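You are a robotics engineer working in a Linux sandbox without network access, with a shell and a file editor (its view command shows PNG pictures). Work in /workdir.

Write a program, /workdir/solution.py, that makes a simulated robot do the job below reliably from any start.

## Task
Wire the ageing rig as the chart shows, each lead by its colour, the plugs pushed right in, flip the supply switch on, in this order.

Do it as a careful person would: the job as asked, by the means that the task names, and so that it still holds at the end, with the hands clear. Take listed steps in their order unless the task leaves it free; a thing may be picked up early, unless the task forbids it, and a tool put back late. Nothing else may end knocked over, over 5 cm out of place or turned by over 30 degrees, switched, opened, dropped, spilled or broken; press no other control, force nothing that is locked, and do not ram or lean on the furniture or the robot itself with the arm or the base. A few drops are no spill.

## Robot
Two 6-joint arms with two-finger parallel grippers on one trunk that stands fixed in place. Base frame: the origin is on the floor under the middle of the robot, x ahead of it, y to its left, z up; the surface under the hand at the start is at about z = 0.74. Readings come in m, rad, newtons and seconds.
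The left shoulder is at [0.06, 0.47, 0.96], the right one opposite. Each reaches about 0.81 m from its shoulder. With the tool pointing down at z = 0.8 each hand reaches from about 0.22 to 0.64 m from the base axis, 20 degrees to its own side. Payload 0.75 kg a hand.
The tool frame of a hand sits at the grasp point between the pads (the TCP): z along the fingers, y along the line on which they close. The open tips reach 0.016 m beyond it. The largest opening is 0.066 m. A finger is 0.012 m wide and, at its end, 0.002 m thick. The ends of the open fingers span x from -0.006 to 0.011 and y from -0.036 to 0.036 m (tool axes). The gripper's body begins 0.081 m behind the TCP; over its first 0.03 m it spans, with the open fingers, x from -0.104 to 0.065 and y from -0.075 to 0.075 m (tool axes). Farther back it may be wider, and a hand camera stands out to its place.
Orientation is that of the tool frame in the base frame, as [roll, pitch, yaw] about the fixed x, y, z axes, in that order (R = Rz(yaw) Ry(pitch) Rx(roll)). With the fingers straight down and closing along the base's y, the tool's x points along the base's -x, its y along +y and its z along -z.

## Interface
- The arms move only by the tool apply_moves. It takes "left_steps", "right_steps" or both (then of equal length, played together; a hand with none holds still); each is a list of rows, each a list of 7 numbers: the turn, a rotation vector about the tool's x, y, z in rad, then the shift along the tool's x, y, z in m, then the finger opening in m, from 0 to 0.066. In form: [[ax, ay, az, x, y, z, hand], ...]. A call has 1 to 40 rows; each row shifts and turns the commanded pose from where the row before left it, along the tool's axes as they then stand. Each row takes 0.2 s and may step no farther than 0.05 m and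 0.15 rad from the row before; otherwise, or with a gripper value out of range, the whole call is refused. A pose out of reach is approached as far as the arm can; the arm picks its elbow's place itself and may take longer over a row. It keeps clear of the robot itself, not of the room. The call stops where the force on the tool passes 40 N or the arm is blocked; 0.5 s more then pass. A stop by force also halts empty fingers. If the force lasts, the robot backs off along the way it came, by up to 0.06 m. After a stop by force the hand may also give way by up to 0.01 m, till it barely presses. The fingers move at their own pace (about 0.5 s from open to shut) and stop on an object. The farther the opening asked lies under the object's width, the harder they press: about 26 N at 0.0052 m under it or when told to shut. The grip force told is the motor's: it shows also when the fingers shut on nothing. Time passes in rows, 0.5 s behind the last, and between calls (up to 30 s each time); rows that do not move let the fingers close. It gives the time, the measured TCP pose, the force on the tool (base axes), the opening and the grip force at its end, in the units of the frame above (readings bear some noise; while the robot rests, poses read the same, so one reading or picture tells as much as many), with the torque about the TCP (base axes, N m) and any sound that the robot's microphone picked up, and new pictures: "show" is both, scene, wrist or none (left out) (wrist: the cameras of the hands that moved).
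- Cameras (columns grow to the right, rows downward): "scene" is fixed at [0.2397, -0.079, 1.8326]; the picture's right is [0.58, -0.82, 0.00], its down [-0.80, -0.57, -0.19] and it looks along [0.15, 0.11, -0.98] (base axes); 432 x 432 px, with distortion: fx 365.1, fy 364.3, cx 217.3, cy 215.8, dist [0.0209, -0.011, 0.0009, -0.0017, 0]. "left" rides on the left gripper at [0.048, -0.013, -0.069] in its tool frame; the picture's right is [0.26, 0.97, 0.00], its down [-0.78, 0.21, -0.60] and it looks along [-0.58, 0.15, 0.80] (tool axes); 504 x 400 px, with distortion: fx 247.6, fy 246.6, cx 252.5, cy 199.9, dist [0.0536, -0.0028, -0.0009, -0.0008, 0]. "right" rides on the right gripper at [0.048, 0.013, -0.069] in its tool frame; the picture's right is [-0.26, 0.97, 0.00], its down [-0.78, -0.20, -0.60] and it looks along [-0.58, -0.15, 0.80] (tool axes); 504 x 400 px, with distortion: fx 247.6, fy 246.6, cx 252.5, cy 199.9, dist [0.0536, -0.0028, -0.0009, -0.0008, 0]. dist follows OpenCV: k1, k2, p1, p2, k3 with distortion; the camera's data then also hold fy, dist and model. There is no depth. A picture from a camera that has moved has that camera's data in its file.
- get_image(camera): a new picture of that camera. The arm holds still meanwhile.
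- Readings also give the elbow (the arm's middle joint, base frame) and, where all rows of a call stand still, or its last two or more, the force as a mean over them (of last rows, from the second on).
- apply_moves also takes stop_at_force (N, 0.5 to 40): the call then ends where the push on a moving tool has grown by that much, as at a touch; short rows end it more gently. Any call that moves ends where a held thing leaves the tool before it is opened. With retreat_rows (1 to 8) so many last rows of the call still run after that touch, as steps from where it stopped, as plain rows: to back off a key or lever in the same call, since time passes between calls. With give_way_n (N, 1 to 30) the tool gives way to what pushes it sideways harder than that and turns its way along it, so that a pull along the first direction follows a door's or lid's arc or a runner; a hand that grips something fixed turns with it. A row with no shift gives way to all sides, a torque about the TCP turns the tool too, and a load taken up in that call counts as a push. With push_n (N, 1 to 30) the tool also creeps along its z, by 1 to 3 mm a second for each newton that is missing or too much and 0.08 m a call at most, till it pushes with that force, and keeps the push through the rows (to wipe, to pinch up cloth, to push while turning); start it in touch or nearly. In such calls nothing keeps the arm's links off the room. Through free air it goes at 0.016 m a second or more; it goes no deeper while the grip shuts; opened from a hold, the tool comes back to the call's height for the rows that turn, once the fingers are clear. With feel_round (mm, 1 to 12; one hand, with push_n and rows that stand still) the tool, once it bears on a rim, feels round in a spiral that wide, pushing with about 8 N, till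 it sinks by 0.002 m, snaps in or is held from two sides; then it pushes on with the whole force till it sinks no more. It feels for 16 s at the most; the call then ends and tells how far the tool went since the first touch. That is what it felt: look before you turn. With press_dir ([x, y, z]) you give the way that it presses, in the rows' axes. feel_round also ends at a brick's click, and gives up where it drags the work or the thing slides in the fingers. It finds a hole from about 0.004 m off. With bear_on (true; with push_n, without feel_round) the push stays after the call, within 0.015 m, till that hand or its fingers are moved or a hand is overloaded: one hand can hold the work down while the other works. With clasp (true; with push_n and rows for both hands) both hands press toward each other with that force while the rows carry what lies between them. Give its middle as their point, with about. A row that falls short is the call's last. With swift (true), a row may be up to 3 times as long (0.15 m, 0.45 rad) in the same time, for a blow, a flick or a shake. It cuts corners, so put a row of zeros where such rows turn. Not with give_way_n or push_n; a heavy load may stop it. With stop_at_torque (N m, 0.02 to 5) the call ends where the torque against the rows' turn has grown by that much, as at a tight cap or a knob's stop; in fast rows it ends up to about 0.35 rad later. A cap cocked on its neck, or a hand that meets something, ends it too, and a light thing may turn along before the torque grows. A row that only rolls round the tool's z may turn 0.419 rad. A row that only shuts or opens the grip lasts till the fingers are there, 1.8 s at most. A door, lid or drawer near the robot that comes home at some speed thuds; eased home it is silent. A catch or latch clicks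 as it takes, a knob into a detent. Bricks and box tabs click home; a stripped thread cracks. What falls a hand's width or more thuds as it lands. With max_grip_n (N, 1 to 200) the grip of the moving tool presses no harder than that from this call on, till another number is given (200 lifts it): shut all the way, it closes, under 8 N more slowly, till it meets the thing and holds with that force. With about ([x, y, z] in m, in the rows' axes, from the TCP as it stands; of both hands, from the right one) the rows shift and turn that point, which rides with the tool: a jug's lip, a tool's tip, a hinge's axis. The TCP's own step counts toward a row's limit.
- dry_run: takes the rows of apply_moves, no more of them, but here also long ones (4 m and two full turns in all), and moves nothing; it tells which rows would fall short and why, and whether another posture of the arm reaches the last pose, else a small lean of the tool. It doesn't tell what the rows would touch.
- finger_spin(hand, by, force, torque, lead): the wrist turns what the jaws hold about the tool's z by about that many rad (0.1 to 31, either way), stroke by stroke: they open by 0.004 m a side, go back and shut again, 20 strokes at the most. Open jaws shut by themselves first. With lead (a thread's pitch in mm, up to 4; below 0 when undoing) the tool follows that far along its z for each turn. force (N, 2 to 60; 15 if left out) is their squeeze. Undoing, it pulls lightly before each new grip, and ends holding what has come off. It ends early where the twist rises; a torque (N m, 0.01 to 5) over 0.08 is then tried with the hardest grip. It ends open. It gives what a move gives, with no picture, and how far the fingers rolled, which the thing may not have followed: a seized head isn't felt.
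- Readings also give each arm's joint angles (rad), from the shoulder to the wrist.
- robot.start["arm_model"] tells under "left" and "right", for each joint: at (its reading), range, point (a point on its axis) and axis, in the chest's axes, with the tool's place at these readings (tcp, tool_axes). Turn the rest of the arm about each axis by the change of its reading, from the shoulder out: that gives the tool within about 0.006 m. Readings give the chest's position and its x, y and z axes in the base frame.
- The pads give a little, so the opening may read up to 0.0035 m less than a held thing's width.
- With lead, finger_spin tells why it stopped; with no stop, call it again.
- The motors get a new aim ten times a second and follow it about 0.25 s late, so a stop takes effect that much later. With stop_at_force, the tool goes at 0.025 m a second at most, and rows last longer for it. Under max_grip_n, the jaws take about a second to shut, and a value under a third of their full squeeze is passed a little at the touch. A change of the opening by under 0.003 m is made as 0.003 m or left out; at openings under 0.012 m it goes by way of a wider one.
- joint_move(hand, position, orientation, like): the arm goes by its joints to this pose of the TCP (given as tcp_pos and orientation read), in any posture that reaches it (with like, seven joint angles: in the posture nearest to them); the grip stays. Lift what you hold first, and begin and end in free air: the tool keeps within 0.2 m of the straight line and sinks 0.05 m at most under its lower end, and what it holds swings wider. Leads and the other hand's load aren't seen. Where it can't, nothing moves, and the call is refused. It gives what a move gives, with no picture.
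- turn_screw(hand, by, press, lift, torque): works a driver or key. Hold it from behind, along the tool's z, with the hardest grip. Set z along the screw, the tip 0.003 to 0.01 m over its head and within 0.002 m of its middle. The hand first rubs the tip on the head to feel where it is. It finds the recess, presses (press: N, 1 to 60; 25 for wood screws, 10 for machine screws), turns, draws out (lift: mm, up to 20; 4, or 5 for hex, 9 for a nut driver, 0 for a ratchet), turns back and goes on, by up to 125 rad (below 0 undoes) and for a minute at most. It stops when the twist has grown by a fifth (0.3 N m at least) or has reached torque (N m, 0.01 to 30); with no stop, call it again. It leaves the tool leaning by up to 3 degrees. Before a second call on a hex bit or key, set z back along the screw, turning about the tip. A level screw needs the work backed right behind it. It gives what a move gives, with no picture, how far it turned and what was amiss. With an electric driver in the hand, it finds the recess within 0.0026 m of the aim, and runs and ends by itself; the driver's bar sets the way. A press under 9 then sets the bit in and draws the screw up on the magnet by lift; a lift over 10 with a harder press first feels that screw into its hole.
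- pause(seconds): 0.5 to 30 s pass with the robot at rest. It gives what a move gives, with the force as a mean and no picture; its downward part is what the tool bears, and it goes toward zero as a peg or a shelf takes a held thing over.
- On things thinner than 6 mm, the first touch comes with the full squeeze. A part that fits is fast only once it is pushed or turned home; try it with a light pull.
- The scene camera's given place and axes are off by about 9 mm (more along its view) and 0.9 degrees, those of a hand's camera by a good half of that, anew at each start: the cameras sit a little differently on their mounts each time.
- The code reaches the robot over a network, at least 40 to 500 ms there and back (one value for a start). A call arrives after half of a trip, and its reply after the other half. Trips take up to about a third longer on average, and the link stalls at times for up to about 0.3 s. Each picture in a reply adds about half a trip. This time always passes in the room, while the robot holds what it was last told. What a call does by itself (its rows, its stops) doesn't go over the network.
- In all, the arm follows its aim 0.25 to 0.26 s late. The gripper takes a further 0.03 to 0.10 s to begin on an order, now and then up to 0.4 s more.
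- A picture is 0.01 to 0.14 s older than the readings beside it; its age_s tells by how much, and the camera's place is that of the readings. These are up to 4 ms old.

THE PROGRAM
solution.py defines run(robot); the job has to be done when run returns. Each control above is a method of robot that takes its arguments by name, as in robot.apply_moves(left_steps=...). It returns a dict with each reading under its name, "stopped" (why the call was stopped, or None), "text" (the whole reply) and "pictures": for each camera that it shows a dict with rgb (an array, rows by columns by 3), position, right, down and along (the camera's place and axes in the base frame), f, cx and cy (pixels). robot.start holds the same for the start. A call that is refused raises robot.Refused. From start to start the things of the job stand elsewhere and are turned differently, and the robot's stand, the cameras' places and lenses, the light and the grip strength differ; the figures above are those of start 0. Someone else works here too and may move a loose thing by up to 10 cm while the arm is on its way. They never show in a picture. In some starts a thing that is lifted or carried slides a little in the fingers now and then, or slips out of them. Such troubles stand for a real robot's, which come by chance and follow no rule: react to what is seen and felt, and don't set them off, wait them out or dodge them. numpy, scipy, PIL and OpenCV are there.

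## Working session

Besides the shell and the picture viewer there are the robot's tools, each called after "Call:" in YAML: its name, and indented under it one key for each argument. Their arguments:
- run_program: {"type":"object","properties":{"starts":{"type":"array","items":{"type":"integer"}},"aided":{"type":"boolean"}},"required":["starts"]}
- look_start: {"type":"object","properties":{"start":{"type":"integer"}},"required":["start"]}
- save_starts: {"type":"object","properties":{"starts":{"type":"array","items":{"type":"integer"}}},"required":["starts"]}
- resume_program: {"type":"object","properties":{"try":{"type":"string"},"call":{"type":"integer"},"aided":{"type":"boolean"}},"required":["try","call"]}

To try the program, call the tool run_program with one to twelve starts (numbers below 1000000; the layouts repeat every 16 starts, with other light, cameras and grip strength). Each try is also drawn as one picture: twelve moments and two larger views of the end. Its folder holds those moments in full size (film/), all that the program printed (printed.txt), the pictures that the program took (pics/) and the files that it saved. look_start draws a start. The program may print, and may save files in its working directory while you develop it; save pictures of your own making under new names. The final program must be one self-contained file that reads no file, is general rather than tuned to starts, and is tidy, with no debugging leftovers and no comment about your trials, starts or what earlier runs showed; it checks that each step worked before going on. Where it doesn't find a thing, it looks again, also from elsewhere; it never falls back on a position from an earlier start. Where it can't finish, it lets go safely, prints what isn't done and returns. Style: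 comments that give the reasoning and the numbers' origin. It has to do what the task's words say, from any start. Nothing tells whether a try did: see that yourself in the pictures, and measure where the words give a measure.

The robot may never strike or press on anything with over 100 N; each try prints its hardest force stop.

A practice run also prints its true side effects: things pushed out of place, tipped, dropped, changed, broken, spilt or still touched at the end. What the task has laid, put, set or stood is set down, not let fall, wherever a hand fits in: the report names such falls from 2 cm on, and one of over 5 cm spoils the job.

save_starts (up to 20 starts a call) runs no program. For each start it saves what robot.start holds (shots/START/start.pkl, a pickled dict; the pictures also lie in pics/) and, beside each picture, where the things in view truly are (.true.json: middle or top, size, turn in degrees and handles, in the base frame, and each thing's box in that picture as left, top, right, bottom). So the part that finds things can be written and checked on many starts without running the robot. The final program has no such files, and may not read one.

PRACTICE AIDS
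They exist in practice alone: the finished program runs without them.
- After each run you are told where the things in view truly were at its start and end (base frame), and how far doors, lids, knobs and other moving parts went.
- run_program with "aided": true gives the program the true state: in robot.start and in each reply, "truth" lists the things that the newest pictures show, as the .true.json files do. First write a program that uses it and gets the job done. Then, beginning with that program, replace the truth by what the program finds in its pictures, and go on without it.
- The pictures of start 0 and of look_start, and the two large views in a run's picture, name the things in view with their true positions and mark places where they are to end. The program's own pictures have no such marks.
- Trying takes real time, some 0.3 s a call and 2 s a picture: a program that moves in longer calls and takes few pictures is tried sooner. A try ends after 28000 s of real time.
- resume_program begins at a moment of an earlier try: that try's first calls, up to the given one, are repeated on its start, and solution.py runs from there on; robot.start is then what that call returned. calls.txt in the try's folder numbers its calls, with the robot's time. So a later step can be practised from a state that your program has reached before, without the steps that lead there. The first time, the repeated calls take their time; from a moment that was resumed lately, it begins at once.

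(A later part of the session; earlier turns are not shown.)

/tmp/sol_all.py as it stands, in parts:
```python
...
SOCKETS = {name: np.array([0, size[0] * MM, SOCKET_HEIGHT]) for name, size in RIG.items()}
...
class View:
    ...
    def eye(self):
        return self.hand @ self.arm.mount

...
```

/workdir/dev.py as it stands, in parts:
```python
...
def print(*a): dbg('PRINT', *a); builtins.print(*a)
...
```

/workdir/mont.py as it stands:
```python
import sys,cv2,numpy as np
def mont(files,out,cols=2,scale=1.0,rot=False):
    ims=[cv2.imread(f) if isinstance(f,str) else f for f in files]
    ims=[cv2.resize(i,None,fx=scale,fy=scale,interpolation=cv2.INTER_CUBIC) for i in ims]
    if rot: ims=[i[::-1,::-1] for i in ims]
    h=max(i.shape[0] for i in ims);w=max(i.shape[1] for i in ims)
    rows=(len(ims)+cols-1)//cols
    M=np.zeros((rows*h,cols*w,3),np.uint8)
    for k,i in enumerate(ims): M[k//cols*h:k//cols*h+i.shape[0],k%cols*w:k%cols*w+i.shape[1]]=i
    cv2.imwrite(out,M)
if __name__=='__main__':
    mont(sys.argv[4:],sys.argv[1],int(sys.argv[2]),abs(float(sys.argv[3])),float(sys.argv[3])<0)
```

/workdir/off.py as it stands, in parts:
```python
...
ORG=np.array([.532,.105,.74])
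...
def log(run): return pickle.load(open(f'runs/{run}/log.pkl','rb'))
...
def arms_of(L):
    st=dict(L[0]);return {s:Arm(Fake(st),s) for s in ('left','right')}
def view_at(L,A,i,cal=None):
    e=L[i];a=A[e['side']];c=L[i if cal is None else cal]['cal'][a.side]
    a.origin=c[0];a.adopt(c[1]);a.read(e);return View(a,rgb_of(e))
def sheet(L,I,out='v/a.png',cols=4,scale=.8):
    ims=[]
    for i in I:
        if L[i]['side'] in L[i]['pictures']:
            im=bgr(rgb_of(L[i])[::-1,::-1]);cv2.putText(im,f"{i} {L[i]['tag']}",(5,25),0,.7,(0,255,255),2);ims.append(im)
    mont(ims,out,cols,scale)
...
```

Call:
run_program:
  starts: [33,34,35,36,37,39,40,41,42,44,45,47]
  aided: true

```text
start 33: the program ran to its end; ended at 623 s after 365 calls; force stops 0; side effects: none; picture: runs/011_start33/film.png
truly, at the start (base frame, m): white lead middle [0.312, 0.268, 0.743]; white plug middle [0.44, 0.281, 0.746], turned -102.0 degrees; white plug middle [0.422, 0.203, 0.746], turned -102.0 degrees; red lead middle [0.276, -0.213, 0.743]; red plug middle [0.398, -0.173, 0.746], turned -90.0 degrees; red plug middle [0.398, -0.253, 0.746], turned -90.0 degrees; yellow lead middle [0.343, 0.103, 0.743]; yellow plug middle [0.472, 0.097, 0.746], turned -111.0 degrees; yellow plug middle [0.443, 0.022, 0.746], turned -111.0 degrees; blue lead middle [0.27, -0.031, 0.743]; blue plug middle [0.399, -0.027, 0.746], turned -107.0 degrees; blue plug middle [0.376, -0.104, 0.746], turned -107.0 degrees; green lead middle [0.287, -0.35, 0.743]; green plug middle [0.404, -0.297, 0.746], turned -84.0 degrees; green plug middle [0.413, -0.376, 0.746], turned -84.0 degrees; supply switch middle [0.574, 0.248, 0.818], slid to 0.0 (shut 0.0, open 0.016)
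truly, at the end (base frame, m): white lead middle [0.397, 0.171, 0.757]; white plug middle [0.515, 0.24, 0.776], turned -90.0 degrees; white plug middle [0.517, 0.105, 0.776], turned -91.0 degrees; red lead middle [0.42, -0.102, 0.76]; red plug middle [0.516, 0.05, 0.776], turned -86.0 degrees; red plug middle [0.516, -0.247, 0.775], turned -91.0 degrees; yellow lead middle [0.404, -0.099, 0.756]; yellow plug middle [0.516, 0.008, 0.775], turned -90.0 degrees; yellow plug middle [0.517, -0.191, 0.776], turned -91.0 degrees; blue lead middle [0.43, -0.193, 0.764]; blue plug middle [0.517, -0.033, 0.776], turned -90.0 degrees; blue plug middle [0.517, -0.359, 0.776], turned -91.0 degrees; green lead middle [0.407, -0.187, 0.757]; green plug middle [0.517, -0.075, 0.776], turned -89.0 degrees; green plug middle [0.517, -0.303, 0.776], turned -90.0 degrees; supply switch middle [0.574, 0.232, 0.818], slid to 0.016 (shut 0.0, open 0.016)
truly, parts that move: supply switch slides from 0 (shut) to 16 (open) mm: 0 at the start, 0 to 16 on the way, 16 at the end
white lead to IN: the plug didn't snap in
All five leads are in as the chart shows, and the supply is on.

start 34: the program ran to its end; ended at 717 s after 377 calls; force stops 0; side effects: none; picture: runs/011_start34/film.png
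truly, at the start (base frame, m): white lead middle [0.349, 0.276, 0.743]; white plug middle [0.464, 0.333, 0.746], turned -82.0 degrees; white plug middle [0.475, 0.253, 0.746], turned -82.0 degrees; red lead middle [0.39, -0.162, 0.743]; red plug middle [0.485, -0.067, 0.746], turned -88.0 degrees; red plug middle [0.488, -0.147, 0.746], turned -88.0 degrees; yellow lead middle [0.331, 0.149, 0.743]; yellow plug middle [0.457, 0.126, 0.746], turned -118.0 degrees; yellow plug middle [0.419, 0.056, 0.746], turned -118.0 degrees; blue lead middle [0.265, -0.092, 0.743]; blue plug middle [0.359, -0.004, 0.746], turned -65.0 degrees; blue plug middle [0.393, -0.076, 0.746], turned -65.0 degrees; green lead middle [0.288, -0.22, 0.743]; green plug middle [0.414, -0.197, 0.747], turned -98.0 degrees; green plug middle [0.403, -0.276, 0.746], turned -98.0 degrees; supply switch middle [0.574, 0.248, 0.818], slid to 0.0 (shut 0.0, open 0.016)
truly, at the end (base frame, m): white lead middle [0.397, 0.169, 0.756]; white plug middle [0.516, 0.24, 0.775], turned -89.0 degrees; white plug middle [0.517, 0.105, 0.776], turned -90.0 degrees; red lead middle [0.431, -0.115, 0.76]; red plug middle [0.517, 0.051, 0.776], turned -90.0 degrees; red plug middle [0.517, -0.247, 0.776], turned -90.0 degrees; yellow lead middle [0.404, -0.097, 0.755]; yellow plug middle [0.517, 0.008, 0.776], turned -88.0 degrees; yellow plug middle [0.517, -0.191, 0.776], turned -91.0 degrees; blue lead middle [0.433, -0.189, 0.761]; blue plug middle [0.517, -0.033, 0.776], turned -89.0 degrees; blue plug middle [0.517, -0.359, 0.776], turned -90.0 degrees; green lead middle [0.407, -0.189, 0.757]; green plug middle [0.517, -0.075, 0.776], turned -90.0 degrees; green plug middle [0.516, -0.303, 0.775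], turned -91.0 degrees; supply switch middle [0.574, 0.232, 0.818], slid to 0.016 (shut 0.0, open 0.016)
truly, parts that move: supply switch slides from 0 (shut) to 16 (open) mm: 0 at the start, 0 to 16 on the way, 16 at the end
All five leads are in as the chart shows, and the supply is on.

start 35: the program ran to its end; ended at 683 s after 331 calls; force stops 0; side effects: none; picture: runs/011_start35/film.png
truly, at the start (base frame, m): white lead middle [0.291, 0.227, 0.743]; white plug middle [0.406, 0.28, 0.746], turned -81.0 degrees; white plug middle [0.418, 0.202, 0.746], turned -84.0 degrees; red lead middle [0.353, -0.087, 0.743]; red plug middle [0.478, -0.057, 0.746], turned -95.0 degrees; red plug middle [0.472, -0.137, 0.746], turned -95.0 degrees; yellow lead middle [0.317, 0.137, 0.744]; yellow plug middle [0.445, 0.146, 0.746], turned -101.0 degrees; yellow plug middle [0.427, 0.07, 0.746], turned -105.0 degrees; blue lead middle [0.301, -0.03, 0.744]; blue plug middle [0.432, -0.021, 0.746], turned -103.0 degrees; blue plug middle [0.408, -0.098, 0.746], turned -103.0 degrees; green lead middle [0.289, -0.347, 0.743]; green plug middle [0.39, -0.268, 0.746], turned -70.0 degrees; green plug middle [0.417, -0.343, 0.746], turned -70.0 degrees; supply switch middle [0.574, 0.248, 0.818], slid to 0.0 (shut 0.0, open 0.016)
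truly, at the end (base frame, m): white lead middle [0.398, 0.17, 0.757]; white plug middle [0.517, 0.24, 0.776], turned -90.0 degrees; white plug middle [0.517, 0.105, 0.776], turned -91.0 degrees; red lead middle [0.421, -0.098, 0.757]; red plug middle [0.516, 0.05, 0.775], turned -87.0 degrees; red plug middle [0.517, -0.247, 0.776], turned -90.0 degrees; yellow lead middle [0.406, -0.107, 0.757]; yellow plug middle [0.517, 0.009, 0.776], turned -90.0 degrees; yellow plug middle [0.517, -0.191, 0.776], turned -90.0 degrees; blue lead middle [0.43, -0.192, 0.761]; blue plug middle [0.517, -0.033, 0.776], turned -90.0 degrees; blue plug middle [0.516, -0.359, 0.776], turned -91.0 degrees; green lead middle [0.407, -0.192, 0.756]; green plug middle [0.517, -0.075, 0.776], turned -89.0 degrees; green plug middle [0.516, -0.303, 0.776], turned -90.0 degrees; supply switch middle [0.574, 0.232, 0.818], slid to 0.016 (shut 0.0, open 0.016)
truly, parts that move: supply switch slides from 0 (shut) to 16 (open) mm: 0 at the start, 0 to 16 on the way, 16 at the end; brown kit box right front ear turns from 90 (shut) to 0 (open) degrees: -0 at the start, -0 to -0 on the way, -0 at the end; brown kit box right side turns from 90 (shut) to 0 (open) degrees: -0 at the start, -0 to -0 on the way, -0 at the end; brown kit box right back ear turns from 90 (shut) to 0 (open) degrees: 0 at the start, 0 to 0 on the way, 0 at the end
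All five leads are in as the chart shows, and the supply is on.

start 36: the program ran to its end; ended at 568 s after 341 calls; force stops 0; side effects: none; picture: runs/011_start36/film.png
truly, at the start (base frame, m): white lead middle [0.303, 0.245, 0.743]; white plug middle [0.429, 0.271, 0.746], turned -96.0 degrees; white plug middle [0.42, 0.192, 0.746], turned -96.0 degrees; red lead middle [0.311, -0.224, 0.743]; red plug middle [0.413, -0.146, 0.746], turned -71.0 degrees; red plug middle [0.439, -0.222, 0.746], turned -71.0 degrees; yellow lead middle [0.334, 0.065, 0.743]; yellow plug middle [0.45, 0.094, 0.746], turned -85.0 degrees; yellow plug middle [0.457, 0.014, 0.746], turned -85.0 degrees; blue lead middle [0.297, -0.078, 0.743]; blue plug middle [0.393, 0.008, 0.747], turned -66.0 degrees; blue plug middle [0.425, -0.065, 0.746], turned -66.0 degrees; green lead middle [0.286, -0.323, 0.743]; green plug middle [0.409, -0.286, 0.746], turned -92.0 degrees; green plug middle [0.407, -0.366, 0.746], turned -92.0 degrees; supply switch middle [0.574, 0.248, 0.818], slid to 0.0 (shut 0.0, open 0.016)
truly, at the end (base frame, m): white lead middle [0.398, 0.169, 0.757]; white plug middle [0.517, 0.24, 0.776], turned -90.0 degrees; white plug middle [0.517, 0.105, 0.775], turned -90.0 degrees; red lead middle [0.421, -0.101, 0.76]; red plug middle [0.516, 0.05, 0.776], turned -87.0 degrees; red plug middle [0.517, -0.247, 0.776], turned -91.0 degrees; yellow lead middle [0.405, -0.082, 0.755]; yellow plug middle [0.517, 0.009, 0.776], turned -90.0 degrees; yellow plug middle [0.517, -0.191, 0.776], turned -90.0 degrees; blue lead middle [0.43, -0.193, 0.762]; blue plug middle [0.517, -0.033, 0.776], turned -91.0 degrees; blue plug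 middle [0.517, -0.359, 0.776], turned -90.0 degrees; green lead middle [0.407, -0.191, 0.757]; green plug middle [0.516, -0.075, 0.775], turned -90.0 degrees; green plug middle [0.517, -0.303, 0.776], turned -90.0 degrees; supply switch middle [0.574, 0.232, 0.818], slid to 0.016 (shut 0.0, open 0.016)
truly, parts that move: supply switch slides from 0 (shut) to 16 (open) mm: 0 at the start, 0 to 16 on the way, 16 at the end; brown kit box right front ear turns from 90 (shut) to 0 (open) degrees: -0 at the start, -0 to -0 on the way, -0 at the end; brown kit box right side turns from 90 (shut) to 0 (open) degrees: -0 at the start, -0 to -0 on the way, -0 at the end; brown kit box right back ear turns from 90 (shut) to 0 (open) degrees: 0 at the start, 0 to 0 on the way, 0 at the end; brown kit box right lid wing turns from 90 (shut) to 0 (open) degrees: 0 at the start, 0 to 0 on the way, 0 at the end
All five leads are in as the chart shows, and the supply is on.

start 37: the program ran to its end; ended at 520 s after 324 calls; force stops 0; side effects: none; picture: runs/011_start37/film.png
truly, at the start (base frame, m): white lead middle [0.343, 0.324, 0.743]; white plug middle [0.467, 0.289, 0.746], turned -124.0 degrees; white plug middle [0.422, 0.223, 0.746], turned -124.0 degrees; red lead middle [0.344, -0.242, 0.743]; red plug middle [0.436, -0.152, 0.746], turned -64.0 degrees; red plug middle [0.471, -0.223, 0.746], turned -64.0 degrees; yellow lead middle [0.34, 0.088, 0.743]; yellow plug middle [0.467, 0.106, 0.746], turned -100.0 degrees; yellow plug middle [0.453, 0.027, 0.746], turned -100.0 degrees; blue lead middle [0.344, -0.07, 0.743]; blue plug middle [0.462, -0.018, 0.746], turned -84.0 degrees; blue plug middle [0.47, -0.097, 0.746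], turned -84.0 degrees; green lead middle [0.31, -0.364, 0.743]; green plug middle [0.411, -0.284, 0.746], turned -70.0 degrees; green plug middle [0.438, -0.359, 0.746], turned -70.0 degrees; supply switch middle [0.574, 0.248, 0.818], slid to 0.0 (shut 0.0, open 0.016)
truly, at the end (base frame, m): white lead middle [0.398, 0.171, 0.756]; white plug middle [0.517, 0.24, 0.776], turned -91.0 degrees; white plug middle [0.517, 0.105, 0.776], turned -90.0 degrees; red lead middle [0.421, -0.1, 0.758]; red plug middle [0.516, 0.05, 0.776], turned -87.0 degrees; red plug middle [0.517, -0.247, 0.776], turned -90.0 degrees; yellow lead middle [0.404, -0.096, 0.755]; yellow plug middle [0.516, 0.009, 0.776], turned -91.0 degrees; yellow plug middle [0.517, -0.191, 0.776], turned -90.0 degrees; blue lead middle [0.429, -0.196, 0.761]; blue plug middle [0.516, -0.034, 0.776], turned -88.0 degrees; blue plug middle [0.517, -0.359, 0.775], turned -89.0 degrees; green lead middle [0.407, -0.191, 0.756]; green plug middle [0.517, -0.075, 0.775], turned -90.0 degrees; green plug middle [0.517, -0.303, 0.776], turned -89.0 degrees; supply switch middle [0.574, 0.232, 0.818], slid to 0.016 (shut 0.0, open 0.016)
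truly, parts that move: supply switch slides from 0 (shut) to 16 (open) mm: 0 at the start, 0 to 16 on the way, 16 at the end; brown kit box right front ear turns from 90 (shut) to 0 (open) degrees: -0 at the start, -0 to -0 on the way, -0 at the end
All five leads are in as the chart shows, and the supply is on.

start 39: the program ran to its end; ended at 1225 s after 676 calls; force stops 1, the hardest at 40 N; side effects: none; picture: runs/011_start39/film.png
truly, at the start (base frame, m): white lead middle [0.31, 0.088, 0.743]; white plug middle [0.42, 0.158, 0.747], turned -72.0 degrees; white plug middle [0.437, 0.074, 0.746], turned -80.0 degrees; red lead middle [0.265, -0.211, 0.743]; red plug middle [0.367, -0.134, 0.746], turned -71.0 degrees; red plug middle [0.393, -0.209, 0.746], turned -71.0 degrees; yellow lead middle [0.343, 0.087, 0.745]; yellow plug middle [0.472, 0.114, 0.746], turned -99.0 degrees; yellow plug middle [0.456, 0.031, 0.746], turned -92.0 degrees; blue lead middle [0.343, -0.037, 0.743]; blue plug middle [0.471, -0.051, 0.746], turned -114.0 degrees; blue plug middle [0.437, -0.124, 0.746], turned -114.0 degrees; green lead middle [0.345, -0.278, 0.743]; green plug middle [0.481, -0.262, 0.746], turned -118.0 degrees; green plug middle [0.443, -0.332, 0.746], turned -118.0 degrees; supply switch middle [0.574, 0.248, 0.818], slid to 0.0 (shut 0.0, open 0.016)
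truly, at the end (base frame, m): white lead middle [0.409, 0.142, 0.758]; white plug middle [0.517, 0.24, 0.776], turned -90.0 degrees; white plug middle [0.516, 0.105, 0.777], turned -89.0 degrees; red lead middle [0.442, -0.068, 0.765]; red plug middle [0.515, 0.051, 0.776], turned -88.0 degrees; red plug middle [0.517, -0.247, 0.776], turned -90.0 degrees; yellow lead middle [0.431, -0.046, 0.76]; yellow plug middle [0.516, 0.01, 0.775], turned -94.0 degrees; yellow plug middle [0.517, -0.191, 0.776], turned -91.0 degrees; blue lead middle [0.433, -0.191, 0.759]; blue plug middle [0.516, -0.033, 0.777], turned -91.0 degrees; blue plug middle [0.517, -0.359, 0.776], turned -90.0 degrees; green lead middle [0.432, -0.179, 0.76]; green plug middle [0.517, -0.303, 0.776], turned -91.0 degrees; green plug middle [0.516, -0.075, 0.776], turned -90.0 degrees; supply switch middle [0.574, 0.232, 0.818], slid to 0.016 (shut 0.0, open 0.016)
truly, parts that move: supply switch slides from 0 (shut) to 16 (open) mm: 0 at the start, 0 to 16 on the way, 16 at the end; brown kit box right back ear turns from 90 (shut) to 0 (open) degrees: 0 at the start, 0 to 0 on the way, 0 at the end; brown kit box right front ear turns from 90 (shut) to 0 (open) degrees: -0 at the start, -0 to -0 on the way, -0 at the end; brown kit box right side turns from 90 (shut) to 0 (open) degrees: -0 at the start, -0 to -0 on the way, -0 at the end
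white lead to IN: the plug is no longer where it was
white lead to IN: the plug is no longer where it was
white lead to IN: the plug is no longer where it was
white lead to IN: the plug is no longer where it was
yellow lead to A: a move fell short (stopped in row 5 (right hand): the held thing left the tool; the commanded pose is now the measured one)
white lead to IN: a move fell short (stopped in row 5 (left hand): the force on the tool passed its limit at 40 N (the readings are from after the stop); the commanded pose is now the measured one)
blue lead to 3: the plug isn't in socket 3
white lead to IN: the plug didn't snap in
All five leads are in as the chart shows, and the supply is on.

start 40: the program ran to its end; ended at 824 s after 446 calls; force stops 1, the hardest at 40 N; side effects: none; picture: runs/011_start40/film.png
truly, at the start (base frame, m): white lead middle [0.32, 0.144, 0.743]; white plug middle [0.415, 0.23, 0.746], turned -66.0 degrees; white plug middle [0.448, 0.157, 0.746], turned -66.0 degrees; red lead middle [0.286, -0.133, 0.743]; red plug middle [0.425, -0.126, 0.746], turned -99.0 degrees; red plug middle [0.386, -0.16, 0.746], turned -78.0 degrees; yellow lead middle [0.318, 0.103, 0.743]; yellow plug middle [0.447, 0.101, 0.746], turned -109.0 degrees; yellow plug middle [0.42, 0.025, 0.746], turned -109.0 degrees; blue lead middle [0.357, -0.018, 0.743]; blue plug middle [0.486, -0.023, 0.746], turned -110.0 degrees; blue plug middle [0.458, -0.098, 0.746], turned -112.0 degrees; green lead middle [0.265, -0.271, 0.743]; green plug middle [0.39, -0.3, 0.746], turned -121.0 degrees; green plug middle [0.349, -0.369, 0.746], turned -121.0 degrees; supply switch middle [0.574, 0.248, 0.818], slid to 0.0 (shut 0.0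, open 0.016)
truly, at the end (base frame, m): white lead middle [0.399, 0.162, 0.757]; white plug middle [0.517, 0.24, 0.776], turned -89.0 degrees; white plug middle [0.516, 0.104, 0.776], turned -87.0 degrees; red lead middle [0.421, -0.101, 0.758]; red plug middle [0.516, 0.05, 0.776], turned -86.0 degrees; red plug middle [0.517, -0.247, 0.776], turned -90.0 degrees; yellow lead middle [0.405, -0.094, 0.755]; yellow plug middle [0.517, 0.009, 0.776], turned -91.0 degrees; yellow plug middle [0.517, -0.191, 0.776], turned -90.0 degrees; blue lead middle [0.429, -0.195, 0.762]; blue plug middle [0.517, -0.033, 0.776], turned -89.0 degrees; blue plug middle [0.517, -0.359, 0.776], turned -90.0 degrees; green lead middle [0.407, -0.19, 0.757]; green plug middle [0.517, -0.075, 0.776], turned -90.0 degrees; green plug middle [0.517, -0.303, 0.776], turned -90.0 degrees; supply switch middle [0.574, 0.232, 0.818], slid to 0.016 (shut 0.0, open 0.016)
truly, parts that move: supply switch slides from 0 (shut) to 16 (open) mm: 0 at the start, 0 to 16 on the way, 16 at the end
yellow lead to 2: no free grip on the plug or its cable is within reach
All five leads are in as the chart shows, and the supply is on.

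start 41: the program ran to its end; ended at 790 s after 399 calls; force stops 0; side effects: none; picture: runs/011_start41/film.png
truly, at the start (base frame, m): white lead middle [0.297, 0.273, 0.743]; white plug middle [0.425, 0.261, 0.746], turned -113.0 degrees; white plug middle [0.393, 0.187, 0.746], turned -113.0 degrees; red lead middle [0.358, -0.231, 0.743]; red plug middle [0.471, -0.17, 0.746], turned -79.0 degrees; red plug middle [0.485, -0.248, 0.746], turned -79.0 degrees; yellow lead middle [0.302, 0.006, 0.744]; yellow plug middle [0.39, 0.098, 0.746], turned -62.0 degrees; yellow plug middle [0.43, 0.028, 0.746], turned -64.0 degrees; blue lead middle [0.27, -0.045, 0.743]; blue plug middle [0.398, -0.036, 0.747], turned -105.0 degrees; blue plug middle [0.378, -0.114, 0.746], turned -105.0 degrees; green lead middle [0.31, -0.382, 0.743]; green plug middle [0.399, -0.289, 0.746], turned -62.0 degrees; green plug middle [0.437, -0.36, 0.746], turned -62.0 degrees; supply switch middle [0.574, 0.248, 0.818], slid to 0.0 (shut 0.0, open 0.016)
truly, at the end (base frame, m): white lead middle [0.398, 0.17, 0.757]; white plug middle [0.517, 0.24, 0.776], turned -90.0 degrees; white plug middle [0.517, 0.105, 0.776], turned -90.0 degrees; red lead middle [0.445, -0.119, 0.759]; red plug middle [0.516, 0.05, 0.776], turned -86.0 degrees; red plug middle [0.517, -0.247, 0.776], turned -90.0 degrees; yellow lead middle [0.373, -0.124, 0.751]; yellow plug middle [0.372, 0.045, 0.747], turned -15.0 degrees; yellow plug middle [0.517, -0.19, 0.776], turned -93.0 degrees; blue lead middle [0.439, -0.197, 0.762]; blue plug middle [0.516, -0.034, 0.776], turned -87.0 degrees; blue plug middle [0.517, -0.359, 0.776], turned -91.0 degrees; green lead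 middle [0.416, -0.207, 0.755]; green plug middle [0.517, -0.075, 0.776], turned -90.0 degrees; green plug middle [0.517, -0.303, 0.775], turned -90.0 degrees; supply switch middle [0.574, 0.248, 0.818], slid to 0.0 (shut 0.0, open 0.016)
truly, parts that move: supply switch slides from 0 (shut) to 16 (open) mm: 0 at the start, 0 to 0 on the way, 0 at the end; brown kit box right front ear turns from 90 (shut) to 0 (open) degrees: -0 at the start, -0 to -0 on the way, -0 at the end; brown kit box right side turns from 90 (shut) to 0 (open) degrees: -0 at the start, -0 to -0 on the way, -0 at the end; brown kit box right back ear turns from 90 (shut) to 0 (open) degrees: 0 at the start, 0 to 0 on the way, 0 at the end; brown kit box front wall turns from 90 (shut) to 0 (open) degrees: -0 at the start, -0 to -0 on the way, -0 at the end
yellow lead to 2: the plug is no longer where it was
yellow lead to 2: the plug is no longer where it was
yellow lead to 2: the plug is no longer where it was
yellow lead to 2: the plug is no longer where it was
yellow lead to 2: the plug is no longer where it was
yellow lead to 2: the plug is no longer where it was
yellow lead to 2: the plug is no longer where it was
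yellow lead to 2: the plug is no longer where it was
yellow lead to 2: the plug is no longer where it was
yellow lead to 2: the plug is no longer where it was
yellow lead to 2: the plug is no longer where it was
yellow lead to 2: the plug is no longer where it was
yellow lead to 2: the plug is no longer where it was
yellow lead to 2: the plug is no longer where it was
yellow lead to 2: the plug is no longer where it was
yellow lead to 2: the plug is no longer where it was
yellow lead to 2: the plug is no longer where it was
yellow lead to 2: the plug is no longer where it was
yellow lead to 2: the plug is no longer where it was
yellow lead to 2: the plug is no longer where it was
Not finished: too many tries have failed. Sockets not wired: 2. The supply is not switched on.

start 42: the program ran to its end; ended at 619 s after 392 calls; force stops 0; side effects: none; picture: runs/011_start42/film.png
truly, at the start (base frame, m): white lead middle [0.288, 0.175, 0.743]; white plug middle [0.387, 0.257, 0.746], turned -68.0 degrees; white plug middle [0.416, 0.183, 0.746], turned -68.0 degrees; red lead middle [0.318, -0.242, 0.743]; red plug middle [0.419, -0.162, 0.746], turned -70.0 degrees; red plug middle [0.447, -0.238, 0.746], turned -70.0 degrees; yellow lead middle [0.307, 0.02, 0.744]; yellow plug middle [0.415, 0.1, 0.746], turned -66.0 degrees; yellow plug middle [0.429, 0.022, 0.746], turned -68.0 degrees; blue lead middle [0.283, -0.071, 0.744]; blue plug middle [0.397, -0.04, 0.747], turned -101.0 degrees; blue plug middle [0.412, -0.118, 0.746], turned -95.0 degrees; green lead middle [0.297, -0.383, 0.743]; green plug middle [0.413, -0.327, 0.746], turned -83.0 degrees; green plug middle [0.423, -0.407, 0.746], turned -83.0 degrees; supply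 switch middle [0.574, 0.248, 0.818], slid to 0.0 (shut 0.0, open 0.016)
truly, at the end (base frame, m): white lead middle [0.398, 0.17, 0.758]; white plug middle [0.517, 0.24, 0.777], turned -90.0 degrees; white plug middle [0.517, 0.105, 0.776], turned -90.0 degrees; red lead middle [0.433, -0.116, 0.758]; red plug middle [0.516, 0.05, 0.776], turned -86.0 degrees; red plug middle [0.517, -0.247, 0.776], turned -90.0 degrees; yellow lead middle [0.447, -0.141, 0.767]; yellow plug middle [0.517, 0.008, 0.776], turned -87.0 degrees; yellow plug middle [0.517, -0.191, 0.776], turned -90.0 degrees; blue lead middle [0.458, -0.19, 0.768]; blue plug middle [0.517, -0.034, 0.776], turned -87.0 degrees; blue plug middle [0.517, -0.359, 0.776], turned -91.0 degrees; green lead middle [0.423, -0.191, 0.77]; green plug middle [0.517, -0.303, 0.776], turned -90.0 degrees; green plug middle [0.517, -0.075, 0.776], turned -90.0 degrees; supply switch middle [0.574, 0.232, 0.818], slid to 0.016 (shut 0.0, open 0.016)
truly, parts that move: supply switch slides from 0 (shut) to 16 (open) mm: 0 at the start, 0 to 16 on the way, 16 at the end; brown kit box right side turns from 90 (shut) to 0 (open) degrees: -0 at the start, -0 to -0 on the way, -0 at the end
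white lead to OUT: the plug didn't snap in
All five leads are in as the chart shows, and the supply is on.

start 44: the program ran to its end; ended at 665 s after 357 calls; force stops 1, the hardest at 40 N; side effects: none; picture: runs/011_start44/film.png
truly, at the start (base frame, m): white lead middle [0.349, 0.22, 0.743]; white plug middle [0.458, 0.288, 0.746], turned -76.0 degrees; white plug middle [0.477, 0.211, 0.746], turned -76.0 degrees; red lead middle [0.345, -0.169, 0.743]; red plug middle [0.473, -0.171, 0.746], turned -109.0 degrees; red plug middle [0.447, -0.247, 0.746], turned -109.0 degrees; yellow lead middle [0.29, 0.063, 0.743]; yellow plug middle [0.412, 0.103, 0.746], turned -90.0 degrees; yellow plug middle [0.412, 0.023, 0.746], turned -90.0 degrees; blue lead middle [0.344, -0.021, 0.743]; blue plug middle [0.475, 0.013, 0.746], turned -105.0 degrees; blue plug middle [0.455, -0.064, 0.746], turned -105.0 degrees; green lead middle [0.299, -0.415, 0.743]; green plug middle [0.379, -0.315, 0.746], turned -57.0 degrees; green plug middle [0.423, -0.382, 0.746], turned -57.0 degrees; supply switch middle [0.574, 0.248, 0.818], slid to 0.0 (shut 0.0, open 0.016)
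truly, at the end (base frame, m): white lead middle [0.398, 0.17, 0.758]; white plug middle [0.517, 0.24, 0.776], turned -90.0 degrees; white plug middle [0.516, 0.105, 0.777], turned -90.0 degrees; red lead middle [0.437, -0.115, 0.766]; red plug middle [0.517, -0.247, 0.776], turned -90.0 degrees; yellow lead middle [0.404, -0.095, 0.754]; yellow plug middle [0.517, -0.191, 0.776], turned -90.0 degrees; blue lead middle [0.436, -0.192, 0.763]; blue plug middle [0.516, -0.359, 0.777], turned -92.0 degrees; green lead middle [0.407, -0.186, 0.76]; green plug middle [0.517, -0.075, 0.776], turned -90.0 degrees; green plug middle [0.517, -0.303, 0.776], turned -90.0 degrees; supply switch middle [0.574, 0.232, 0.818], slid to 0.016 (shut 0.0, open 0.016); puck light middle [0.405, 0.435, 0.748], turned -90.0 degrees; brown kit box right front ear middle [0.316, 0.569, 0.741], turned to -0.0 degrees (shut 90.0, open 0.0); brown kit box right side middle [0.403, 0.569, 0.741], turned to -0.0 degrees (shut 90.0, open 0.0)
truly, parts that move: supply switch slides from 0 (shut) to 16 (open) mm: 0 at the start, 0 to 16 on the way, 16 at the end; brown kit box right front ear turns from 90 (shut) to 0 (open) degrees: -0 at the start, -0 to -0 on the way, -0 at the end; brown kit box right side turns from 90 (shut) to 0 (open) degrees: -0 at the start, -0 to -0 on the way, -0 at the end
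yellow lead to 2: the plug didn't snap in
All five leads are in as the chart shows, and the supply is on.

start 45: the program ran to its end; ended at 744 s after 392 calls; force stops 1, the hardest at 40 N; side effects: none; picture: runs/011_start45/film.png
truly, at the start (base frame, m): white lead middle [0.331, 0.109, 0.743]; white plug middle [0.45, 0.155, 0.746], turned -87.0 degrees; white plug middle [0.455, 0.075, 0.746], turned -87.0 degrees; red lead middle [0.364, -0.221, 0.743]; red plug middle [0.485, -0.18, 0.746], turned -86.0 degrees; red plug middle [0.486, -0.259, 0.746], turned -90.0 degrees; yellow lead middle [0.293, 0.081, 0.744]; yellow plug middle [0.418, 0.109, 0.746], turned -93.0 degrees; yellow plug middle [0.411, 0.03, 0.746], turned -96.0 degrees; blue lead middle [0.345, -0.129, 0.743]; blue plug middle [0.452, -0.057, 0.746], turned -71.0 degrees; blue plug middle [0.474, -0.134, 0.746], turned -78.0 degrees; green lead middle [0.364, -0.416, 0.743]; green plug middle [0.465, -0.336, 0.746], turned -69.0 degrees; green plug middle [0.493, -0.411, 0.746], turned -69.0 degrees; supply switch middle [0.574, 0.248, 0.818], slid to 0.0 (shut 0.0, open 0.016)
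truly, at the end (base frame, m): white lead middle [0.398, 0.17, 0.757]; white plug middle [0.517, 0.24, 0.776], turned -90.0 degrees; white plug middle [0.517, 0.105, 0.776], turned -90.0 degrees; red lead middle [0.421, -0.1, 0.761]; red plug middle [0.517, 0.051, 0.776], turned -90.0 degrees; red plug middle [0.517, -0.247, 0.776], turned -90.0 degrees; yellow lead middle [0.403, -0.09, 0.757]; yellow plug middle [0.516, 0.009, 0.775], turned -92.0 degrees; yellow plug middle [0.517, -0.191, 0.776], turned -90.0 degrees; blue lead middle [0.429, -0.194, 0.762]; blue plug middle [0.517, -0.033, 0.776], turned -89.0 degrees; blue plug middle [0.516, -0.358, 0.776], turned -92.0 degrees; green lead middle [0.407, -0.19, 0.756]; green plug middle [0.517, -0.075, 0.776], turned -89.0 degrees; green plug middle [0.517, -0.303, 0.776], turned -90.0 degrees; supply switch middle [0.574, 0.232, 0.818], slid to 0.016 (shut 0.0, open 0.016)
truly, parts that move: supply switch slides from 0 (shut) to 16 (open) mm: 0 at the start, 0 to 16 on the way, 16 at the end
red lead to 1: the plug doesn't sit right in the fingers
red lead to 1: no free grip on the plug or its cable is within reach
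All five leads are in as the chart shows, and the supply is on.

start 47: the program ran to its end; ended at 469 s after 302 calls; force stops 0; side effects: none; picture: runs/011_start47/film.png
truly, at the start (base frame, m): white lead middle [0.281, 0.242, 0.743]; white plug middle [0.409, 0.261, 0.746], turned -100.0 degrees; white plug middle [0.395, 0.182, 0.746], turned -100.0 degrees; red lead middle [0.357, -0.188, 0.744]; red plug middle [0.474, -0.148, 0.746], turned -86.0 degrees; red plug middle [0.484, -0.215, 0.746], turned -91.0 degrees; yellow lead middle [0.32, 0.007, 0.743]; yellow plug middle [0.414, 0.094, 0.746], turned -65.0 degrees; yellow plug middle [0.448, 0.021, 0.746], turned -65.0 degrees; blue lead middle [0.292, -0.109, 0.743]; blue plug middle [0.392, -0.028, 0.746], turned -70.0 degrees; blue plug middle [0.42, -0.103, 0.746], turned -70.0 degrees; green lead middle [0.335, -0.244, 0.743]; green plug middle [0.451, -0.184, 0.746], turned -80.0 degrees; green plug middle [0.461, -0.264, 0.746], turned -81.0 degrees; supply switch middle [0.574, 0.248, 0.818], slid to 0.0 (shut 0.0, open 0.016)
truly, at the end (base frame, m): white lead middle [0.397, 0.17, 0.756]; white plug middle [0.516, 0.24, 0.775], turned -91.0 degrees; white plug middle [0.515, 0.105, 0.776], turned -90.0 degrees; red lead middle [0.43, -0.116, 0.76]; red plug middle [0.517, 0.05, 0.776], turned -87.0 degrees; red plug middle [0.517, -0.247, 0.775], turned -90.0 degrees; yellow lead middle [0.404, -0.092, 0.757]; yellow plug middle [0.517, 0.009, 0.776], turned -92.0 degrees; yellow plug middle [0.517, -0.191, 0.776], turned -90.0 degrees; blue lead middle [0.431, -0.188, 0.763]; blue plug middle [0.517, -0.034, 0.776], turned -88.0 degrees; blue plug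 middle [0.517, -0.359, 0.776], turned -91.0 degrees; green lead middle [0.414, -0.169, 0.756]; green plug middle [0.517, -0.075, 0.776], turned -90.0 degrees; green plug middle [0.517, -0.303, 0.776], turned -91.0 degrees; supply switch middle [0.574, 0.232, 0.818], slid to 0.016 (shut 0.0, open 0.016)
truly, parts that move: supply switch slides from 0 (shut) to 16 (open) mm: 0 at the start, 0 to 16 on the way, 16 at the end; brown kit box right back ear turns from 90 (shut) to 0 (open) degrees: 0 at the start, 0 to 0 on the way, 0 at the end; brown kit box right front ear turns from 90 (shut) to 0 (open) degrees: -0 at the start, -0 to -0 on the way, -0 at the end; brown kit box right side turns from 90 (shut) to 0 (open) degrees: -0 at the start, -0 to -0 on the way, -0 at the end
All five leads are in as the chart shows, and the supply is on.
```

```bash
cd /workdir; cat > seq.py <<'E'
import sys
for run in sys.argv[1:]:
    lines=[l.split() for l in open(f'runs/{run}/out.txt')]
    asides={int(w[0]):w for w in lines if len(w)>2 and w[2]=='aside'}
    o=[(w[3]+w[4][0]+('*' if int(w[0]) in asides else '') if w[2]=='connect' else '!'+w[0]) for w in lines if len(w)>2 and (w[2]=='connect' or w[1]=='PRINT')]
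    print(run[9:],*o[:44])
E
python seq.py $(cd runs; ls -d 011*); n=$(grep -n "no longer" runs/011_start41/out.txt | head -1 | cut -d: -f1); sed -n "$((n-8)),$((n+8))p" runs/011_start41/out.txt | cut -c1-170
cat > tl2.py <<'E'
from off import *
for run in sys.argv[1:]:
    L=log(run);st={}
    for i,e in enumerate(L):
        for t in e.get('truth',[]) if e['pictures'] else []:
            if t['name'].endswith('plug'):
                c=t['centre']-ORG
                for k,S in SOCKETS.items():
                    if abs(c[1]-S[1])<.006 and abs(c[2]-S[2])<.005 and c[0]>-.024:
                        o=round(-c[0]*1e3-15,1);h=st.setdefault(k,[])
                        if not h or abs(h[-1][0]-o)>.3: h.append((o,i))
    print(run[9:],*[f"{k}:"+'>'.join(f"{o:g}"+(f"@{i}" if len(h)>1 or o>1 else '') for o,i in h[:7]) for k,h in st.items()])
E
python tl2.py $(cd runs; ls -d 011*)
```

```text
33 INl !62 INl OUTl 3r 4r Br Cr Ar 2l* 2l 1r Dr* Dr !364
34 INl OUTl Cr 3r Ar* Ar 1r 2l* 2r 4r* 4r Br Dr !376
35 INl OUTl 1r 3r 4r Cr Br Al* Ar 2l* 2l Dr !330
36 INl OUTl Br 3l Ar 2l 1r* 1r 4r Cr Dr* Dr !340
37 INl OUTl Br 3r Ar 2l* 2l 1r Cr 4r Dr !323
39 OUTl INl !61 INl !65 INl !69 INl !73 Ar* Ar* Ar* Ar* !129 Ar* Ar* Ar* Ar* 1r 3r Cr Br 4r Dr* Dr Al* Ar* Ar* Ar 2l INl !469 !477 INr* INl !551 INl* INl 3r !675
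40 INl OUTl 3r Br Ar 2l !156 2l* 2l* 2l 1r* 1r 4r Cr Dr* Dr !445
41 INl OUTl Br 3r 4r Cr Dr Al* Ar !242 1r !272 !279 !286 !293 !300 !307 !314 !321 !328 !335 !342 !349 !356 !363 !370 !377 !384 !391 !398 !398
42 INl OUTl !85 OUTl Br Ar 3r Cr 1r* 1r 2l* 2l Dr 4r !391
44 INl OUTl 3r Br Ar 2l !187 2l 1r* 1r Dr 4r Cr !356
45 OUTl INl 3r 4r 1r !146 Br 1r* 1l !190 Cr Dr Ar 2l 1r* 1r !391
47 INl OUTl Cr 3r Dr 4r Br Ar 2l 1r !301
231 t426 push 3 0 [-7.   0.4  0.4  2.4 -0.5  1.7] [-12.6  -6.6   3.7]
232 t428 push 6 0 [-5.8  0.4  0.3  1.7 -0.6  4.4] [-10.9  -1.5   2.8]
233 t429 push 10 0 [-4.7  0.2  0.4 -2.  -0.9  3.1] [-19.8  -6.4   3. ]
234 t431 push 15 0 [-3.6  0.3 -0.1 -1.6 -4.   5. ] [-23.3  -5.2   3.5]
235   !! 432.0 None ['heard: snap']
235 t432 push 19 0 [  0.1  -0.    0.3   1.3 -11.1  12.5] [-28.   -5.9   2.1]
239 t438 standing A 0.4364 0.0141
239 t438 order 2 1
242 PRINT yellow lead to 2: the plug is no longer where it was
242 t445 order 1
245 t452 connect 1 right [-0.024 -0.265  0.007] -4.9077 0.6057 0.024 4
246 t456 take 0.5672 [-0.1  0.2  0.   0.   0.  -7. ]
249 t460 down [ 0.3  0.5  0.1 -3.9  3.  12.6] [-0.7  0.6  3.1]
253 t468 hold 0.6427 [  0.1  -0.5   0.9  -0.  -17.4  -7. ] 0.0115
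254 t470 enter 9 [-19.6   0.8   0.8]
255 t471 enter 4 [-14.1   0.3  -0.7]
256 t472 enter 0.5 [-10.6   1.    0.5]
33 IN:0 OUT:2@112 3:0 4:0 B:1 C:0 A:0 2:0@273>1@299 1:1 D:0
34 IN:0 OUT:1 C:1 3:0 A:0 1:1@189>0@346 2:0 4:0 B:0 D:0
35 IN:0 OUT:0 1:1 3:0 4:0 C:1 B:0 A:0 2:0 D:1
36 IN:0 OUT:0 B:0 3:0 A:0 2:0 1:1 4:0@249>1@288 C:0 D:0
37 IN:0 OUT:0 B:0 3:1 A:0 2:1 1:1 C:0 4:0 D:0
39 OUT:0 1:1@214>2@552 3:0@238>1@620 C:0 B:1@286>2@552>0@639 4:1 D:0@347>2@470>0@497 A:0 2:1 IN:1
40 IN:0@55>1@172 OUT:0 3:0 B:0 A:0 2:1@213>0@399 1:1 4:0 C:0 D:0
41 IN:0 OUT:0 B:0 3:0@127>1@226 4:0 C:0 D:0 A:0 1:1
42 IN:0 OUT:0 B:0 A:0@156>4@300>0@356 3:0 C:0 1:1 2:0 D:0 4:0
44 IN:1 OUT:0 3:1 B:0 A:0 2:0@211>1@255 1:1 D:1 4:0 C:0
45 OUT:0 IN:0 3:0 4:0 B:0 C:0 D:1 A:0 2:1 1:5@348>0@362
47 IN:2@55 OUT:1 C:0 3:0 D:0 4:0 B:0 A:0 2:0 1:0
```

```bash
cd /workdir; sel(){ awk -v a=$2 -v b=$3 '$1>=a && $1<=b' runs/$1/out.txt | cut -c1-${4:-130}; echo; }; sel 011_start47 43 56; sel 011_start33 100 113;  grep standing runs/011_start{47,33}/out.txt | grep "IN\|OUT" | cut -c10-; grep "standing 1" runs/011_start39/out.txt; echo 'sel(){ awk -v a=$2 -v b=$3 '"'"'$1>=a && $1<=b'"'"' runs/$1/out.txt | cut -c1-${4:-130}; echo; }' > fn.sh
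python - <<'E'
from off import *
L=log('011_start47');print([t for t in L[55]['truth'] if t['name']=='white plug']); print(L[50]['text'])
E
```

```text
44 t89 hold 0.7273 [ 0.6  0.   0.4 -0.  -0.   2.8] 0.0115
45 t91 enter 9 [-20.1   0.6  -0.2]
46 t92 enter 4 [-14.6  -0.2   0.3]
47 t93 enter 0.5 [-9.8 -0.2 -0.4]
48 t94 enter -3 [-8.6 -0.2  0.1]
49 t95 push 3 0 [-6.2  0.2  0.1 -3.9  6.1  2.1] [-9.2  4.9  5.1]
50 t96 push 6 0 [-4.4  0.3  0.2 -1.4  3.   1.2] [-22.8  15.1   6.3]
51   !! 97.1 None ['heard: snap']
51 t97 push 10 0 [-1.3  0.7  0.2 -4.8  1.  -2.1] [-17.8   8.2   2.1]
55 t103 standing IN 0.6352 0.8414
55 t103 order OUT C D 4 B A 3 2 1

101 t191 hold 0.6247 [-0.1  0.   0.5 -0.   0.  14.1] 0.0115
102 t193 enter 9 [-19.8  -0.4   1.1]
103 t194 enter 4 [-13.9   1.    0.5]
104 t195 enter 0.5 [-10.   -0.   -0.1]
105 t196 enter -3 [-9.5 -0.3  0.1]
106 t198 push 3 0 [-5.9 -0.1  0.4  0.2 -0.1 -0.5] [-8.5  2.5  4.1]
107 t199 push 6 0 [-4.6 -0.3  0.1  3.2  2.5 -5.4] [-20.2   7.6   8. ]
108   !! 200.1 None ['heard: snap']
108 t200 push 10 0 [ -1.7  -0.    0.2   1.2  -2.7 -11.1] [-18.    5.4   4. ]
112 t206 standing OUT 0.6004 0.7946
112 t206 order 3 4 B D C A 1 2

start47/out.txt:55 t103 standing IN 0.6352 0.8414
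start47/out.txt:79 t138 standing OUT 0.5856 0.1549
start47/out.txt:283 t446 standing IN 0.6381 0.6781
start47/out.txt:284 t448 standing OUT 0.5762 0.6655
start33/out.txt:90 t170 standing IN 0.6323 -0.6157
start33/out.txt:112 t206 standing OUT 0.6004 0.7946
start33/out.txt:346 t597 standing IN 0.6259 -0.3247
start33/out.txt:347 t599 standing OUT 0.6111 0.8954
214 t428 standing 1 0.5767 0.7944
471 t866 standing 1 0.5747 -0.0482
505 t930 standing 1 0.5738 0.0476
645 t1170 standing 1 0.5476 0.3109
650 t1181 standing 1 0.5545 0.1797
[{'name': 'white plug', 'centre': [0.515, 0.105, 0.776], 'size': [0.013, 0.013, 0.046], 'yaw': -90.0, 'tilt': 91, 'foot_top_z': [0.769, 0.783]}]
clock: 95.9
left_tcp_pos: [0.5066, 0.0938, 0.7908]
left_orientation: [3.107, 0.438, 3.056]
left_ft_force: [-22.8, 15.1, 6.3]
left_ft_torque: [-0.2, 0.05, 0.12]
left_gripper_width: 0.0115
left_gripper_force: 32.8
left_joint angles: [0.805, 0.826, 0.0, 1.262, -0.443, 0.789, 0.998]
left_elbow: [0.241, 0.2818, 1.1202]
right_tcp_pos: [0.2799, -0.3307, 0.9778]
right_orientation: [-3.112, -0.235, -3.114]
right_ft_force: [3.3, 1.7, -0.5]
right_ft_torque: [-0.01, -0.06, 0.02]
right_gripper_width: 0.066
right_gripper_force: 0.1
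right_joint angles: [0.503, -0.134, 0.0, 2.021, 0.082, 1.478, 0.454]
right_elbow: [0.077, -0.461, 1.2651]
left joints allow a turn about the tool's z of: [4.014, -1.92]
chest position: [-0.0003, 0.0002, 0.9601]
chest axes: [[1.0, 0.0, 0.0003], [0.0, 1.0, -0.0001], [-0.0003, 0.0001, 1.0]]
```

```bash
cd /workdir; awk '$1>=264 && $1<=280' runs/011_start41/out.txt | cut -c1-200; python - <<'E'
from off import *
L=log('011_start41');A=arms_of(L)
sheet(L,[240,241,242,277,278,279],cols=3,scale=1)
for i in (240,241,242,277,278,279): print(i,L[i]['side'],view_at(L,A,i).eye[:3,3])
E
```

```text
265 t484 standing 1 0.5536 0.3769
269 t494 loose {'red': [], 'yellow': [(array([-0.12, -0.28]), 20)], 'green': [], 'blue': [], 'white': []}
269 t494 order 2
272 PRINT yellow lead to 2: the plug is no longer where it was
276 t510 loose {'red': [], 'yellow': [(array([-0.123, -0.281]), 20)], 'green': [], 'blue': [], 'white': []}
276 t510 order 2
279 PRINT yellow lead to 2: the plug is no longer where it was
240 right [-0.1577 -0.2728  0.2073]
241 right [-0.1566 -0.1874  0.2015]
242 right [-0.2294 -0.2307  0.1883]
277 right [-0.1656 -0.3191  0.2028]
278 right [-0.1646 -0.2352  0.2022]
279 right [-0.2369 -0.2799  0.1887]
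```

```bash
cd /workdir; python - <<'E'
from off import *
L=log('011_start41');A=arms_of(L)
sheet(L,[240,242,273,274,275,276,277,279],cols=4,scale=.9)
E
grep "loose\|connect\|aside" runs/011_start41/out.txt | head -14 | cut -c1-330
```

```text
16 t40 loose {'red': [], 'yellow': [(array([-0.14 , -0.007]), 30), (array([-0.099, -0.076]), 30)], 'green': [], 'blue': [(array([-0.13, -0.14]), -10)], 'white': [(array([-0.134,  0.084]), -20), (array([-0.1  ,  0.157]), -20)]}
31 t77 loose {'red': [(array([-0.042, -0.353]), 10), (array([-0.056, -0.275]), 10)], 'yellow': [(array([-0.099, -0.077]), 30), (array([-0.14 , -0.007]), 30)], 'green': [(array([-0.13 , -0.394]), 30), (array([-0.093, -0.464]), 30)], 'blue': [(array([-0.15, -0.22]), -10), (array([-0.13 , -0.141]), -10)], 'white': [(array([-0.134, 
35 t86 connect IN left [-0.136  0.083  0.007] -23.1425 0.592 0.024 14
59 t125 connect OUT left [-0.097  0.161  0.007] 26.3302 0.622 0.024 12
83 t167 connect B right [-0.044 -0.353  0.007] 10.7263 0.6 0.024 13
107 t206 connect 3 right [-0.131 -0.141  0.007] -14.5255 0.5752 0.024 10
130 t244 connect 4 right [-0.13  -0.394  0.007] 28.7201 0.5767 0.024 14
153 t284 connect C right [-0.112 -0.452  0.007] -44.9258 0.5913 0.024 7
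178 t326 connect D right [-0.135 -0.244  0.007] -18.7359 0.5123 0.0174 11
202 t370 connect A left [-0.1   -0.117  0.007] 87.7734 0.5159 0.024 11
202 t370 aside (0.0095, 0.0135) 0.024 [0. 0. 0. 0. 0. 0.] [-0.07  -0.11   0.007] 75.0
217 t402 connect A right [-0.07  -0.111  0.007] 73.4071 0.5337 0.024 7
245 t452 connect 1 right [-0.024 -0.265  0.007] -4.9077 0.6057 0.024 4
269 t494 loose {'red': [], 'yellow': [(array([-0.12, -0.28]), 20)], 'green': [], 'blue': [], 'white': []}
```

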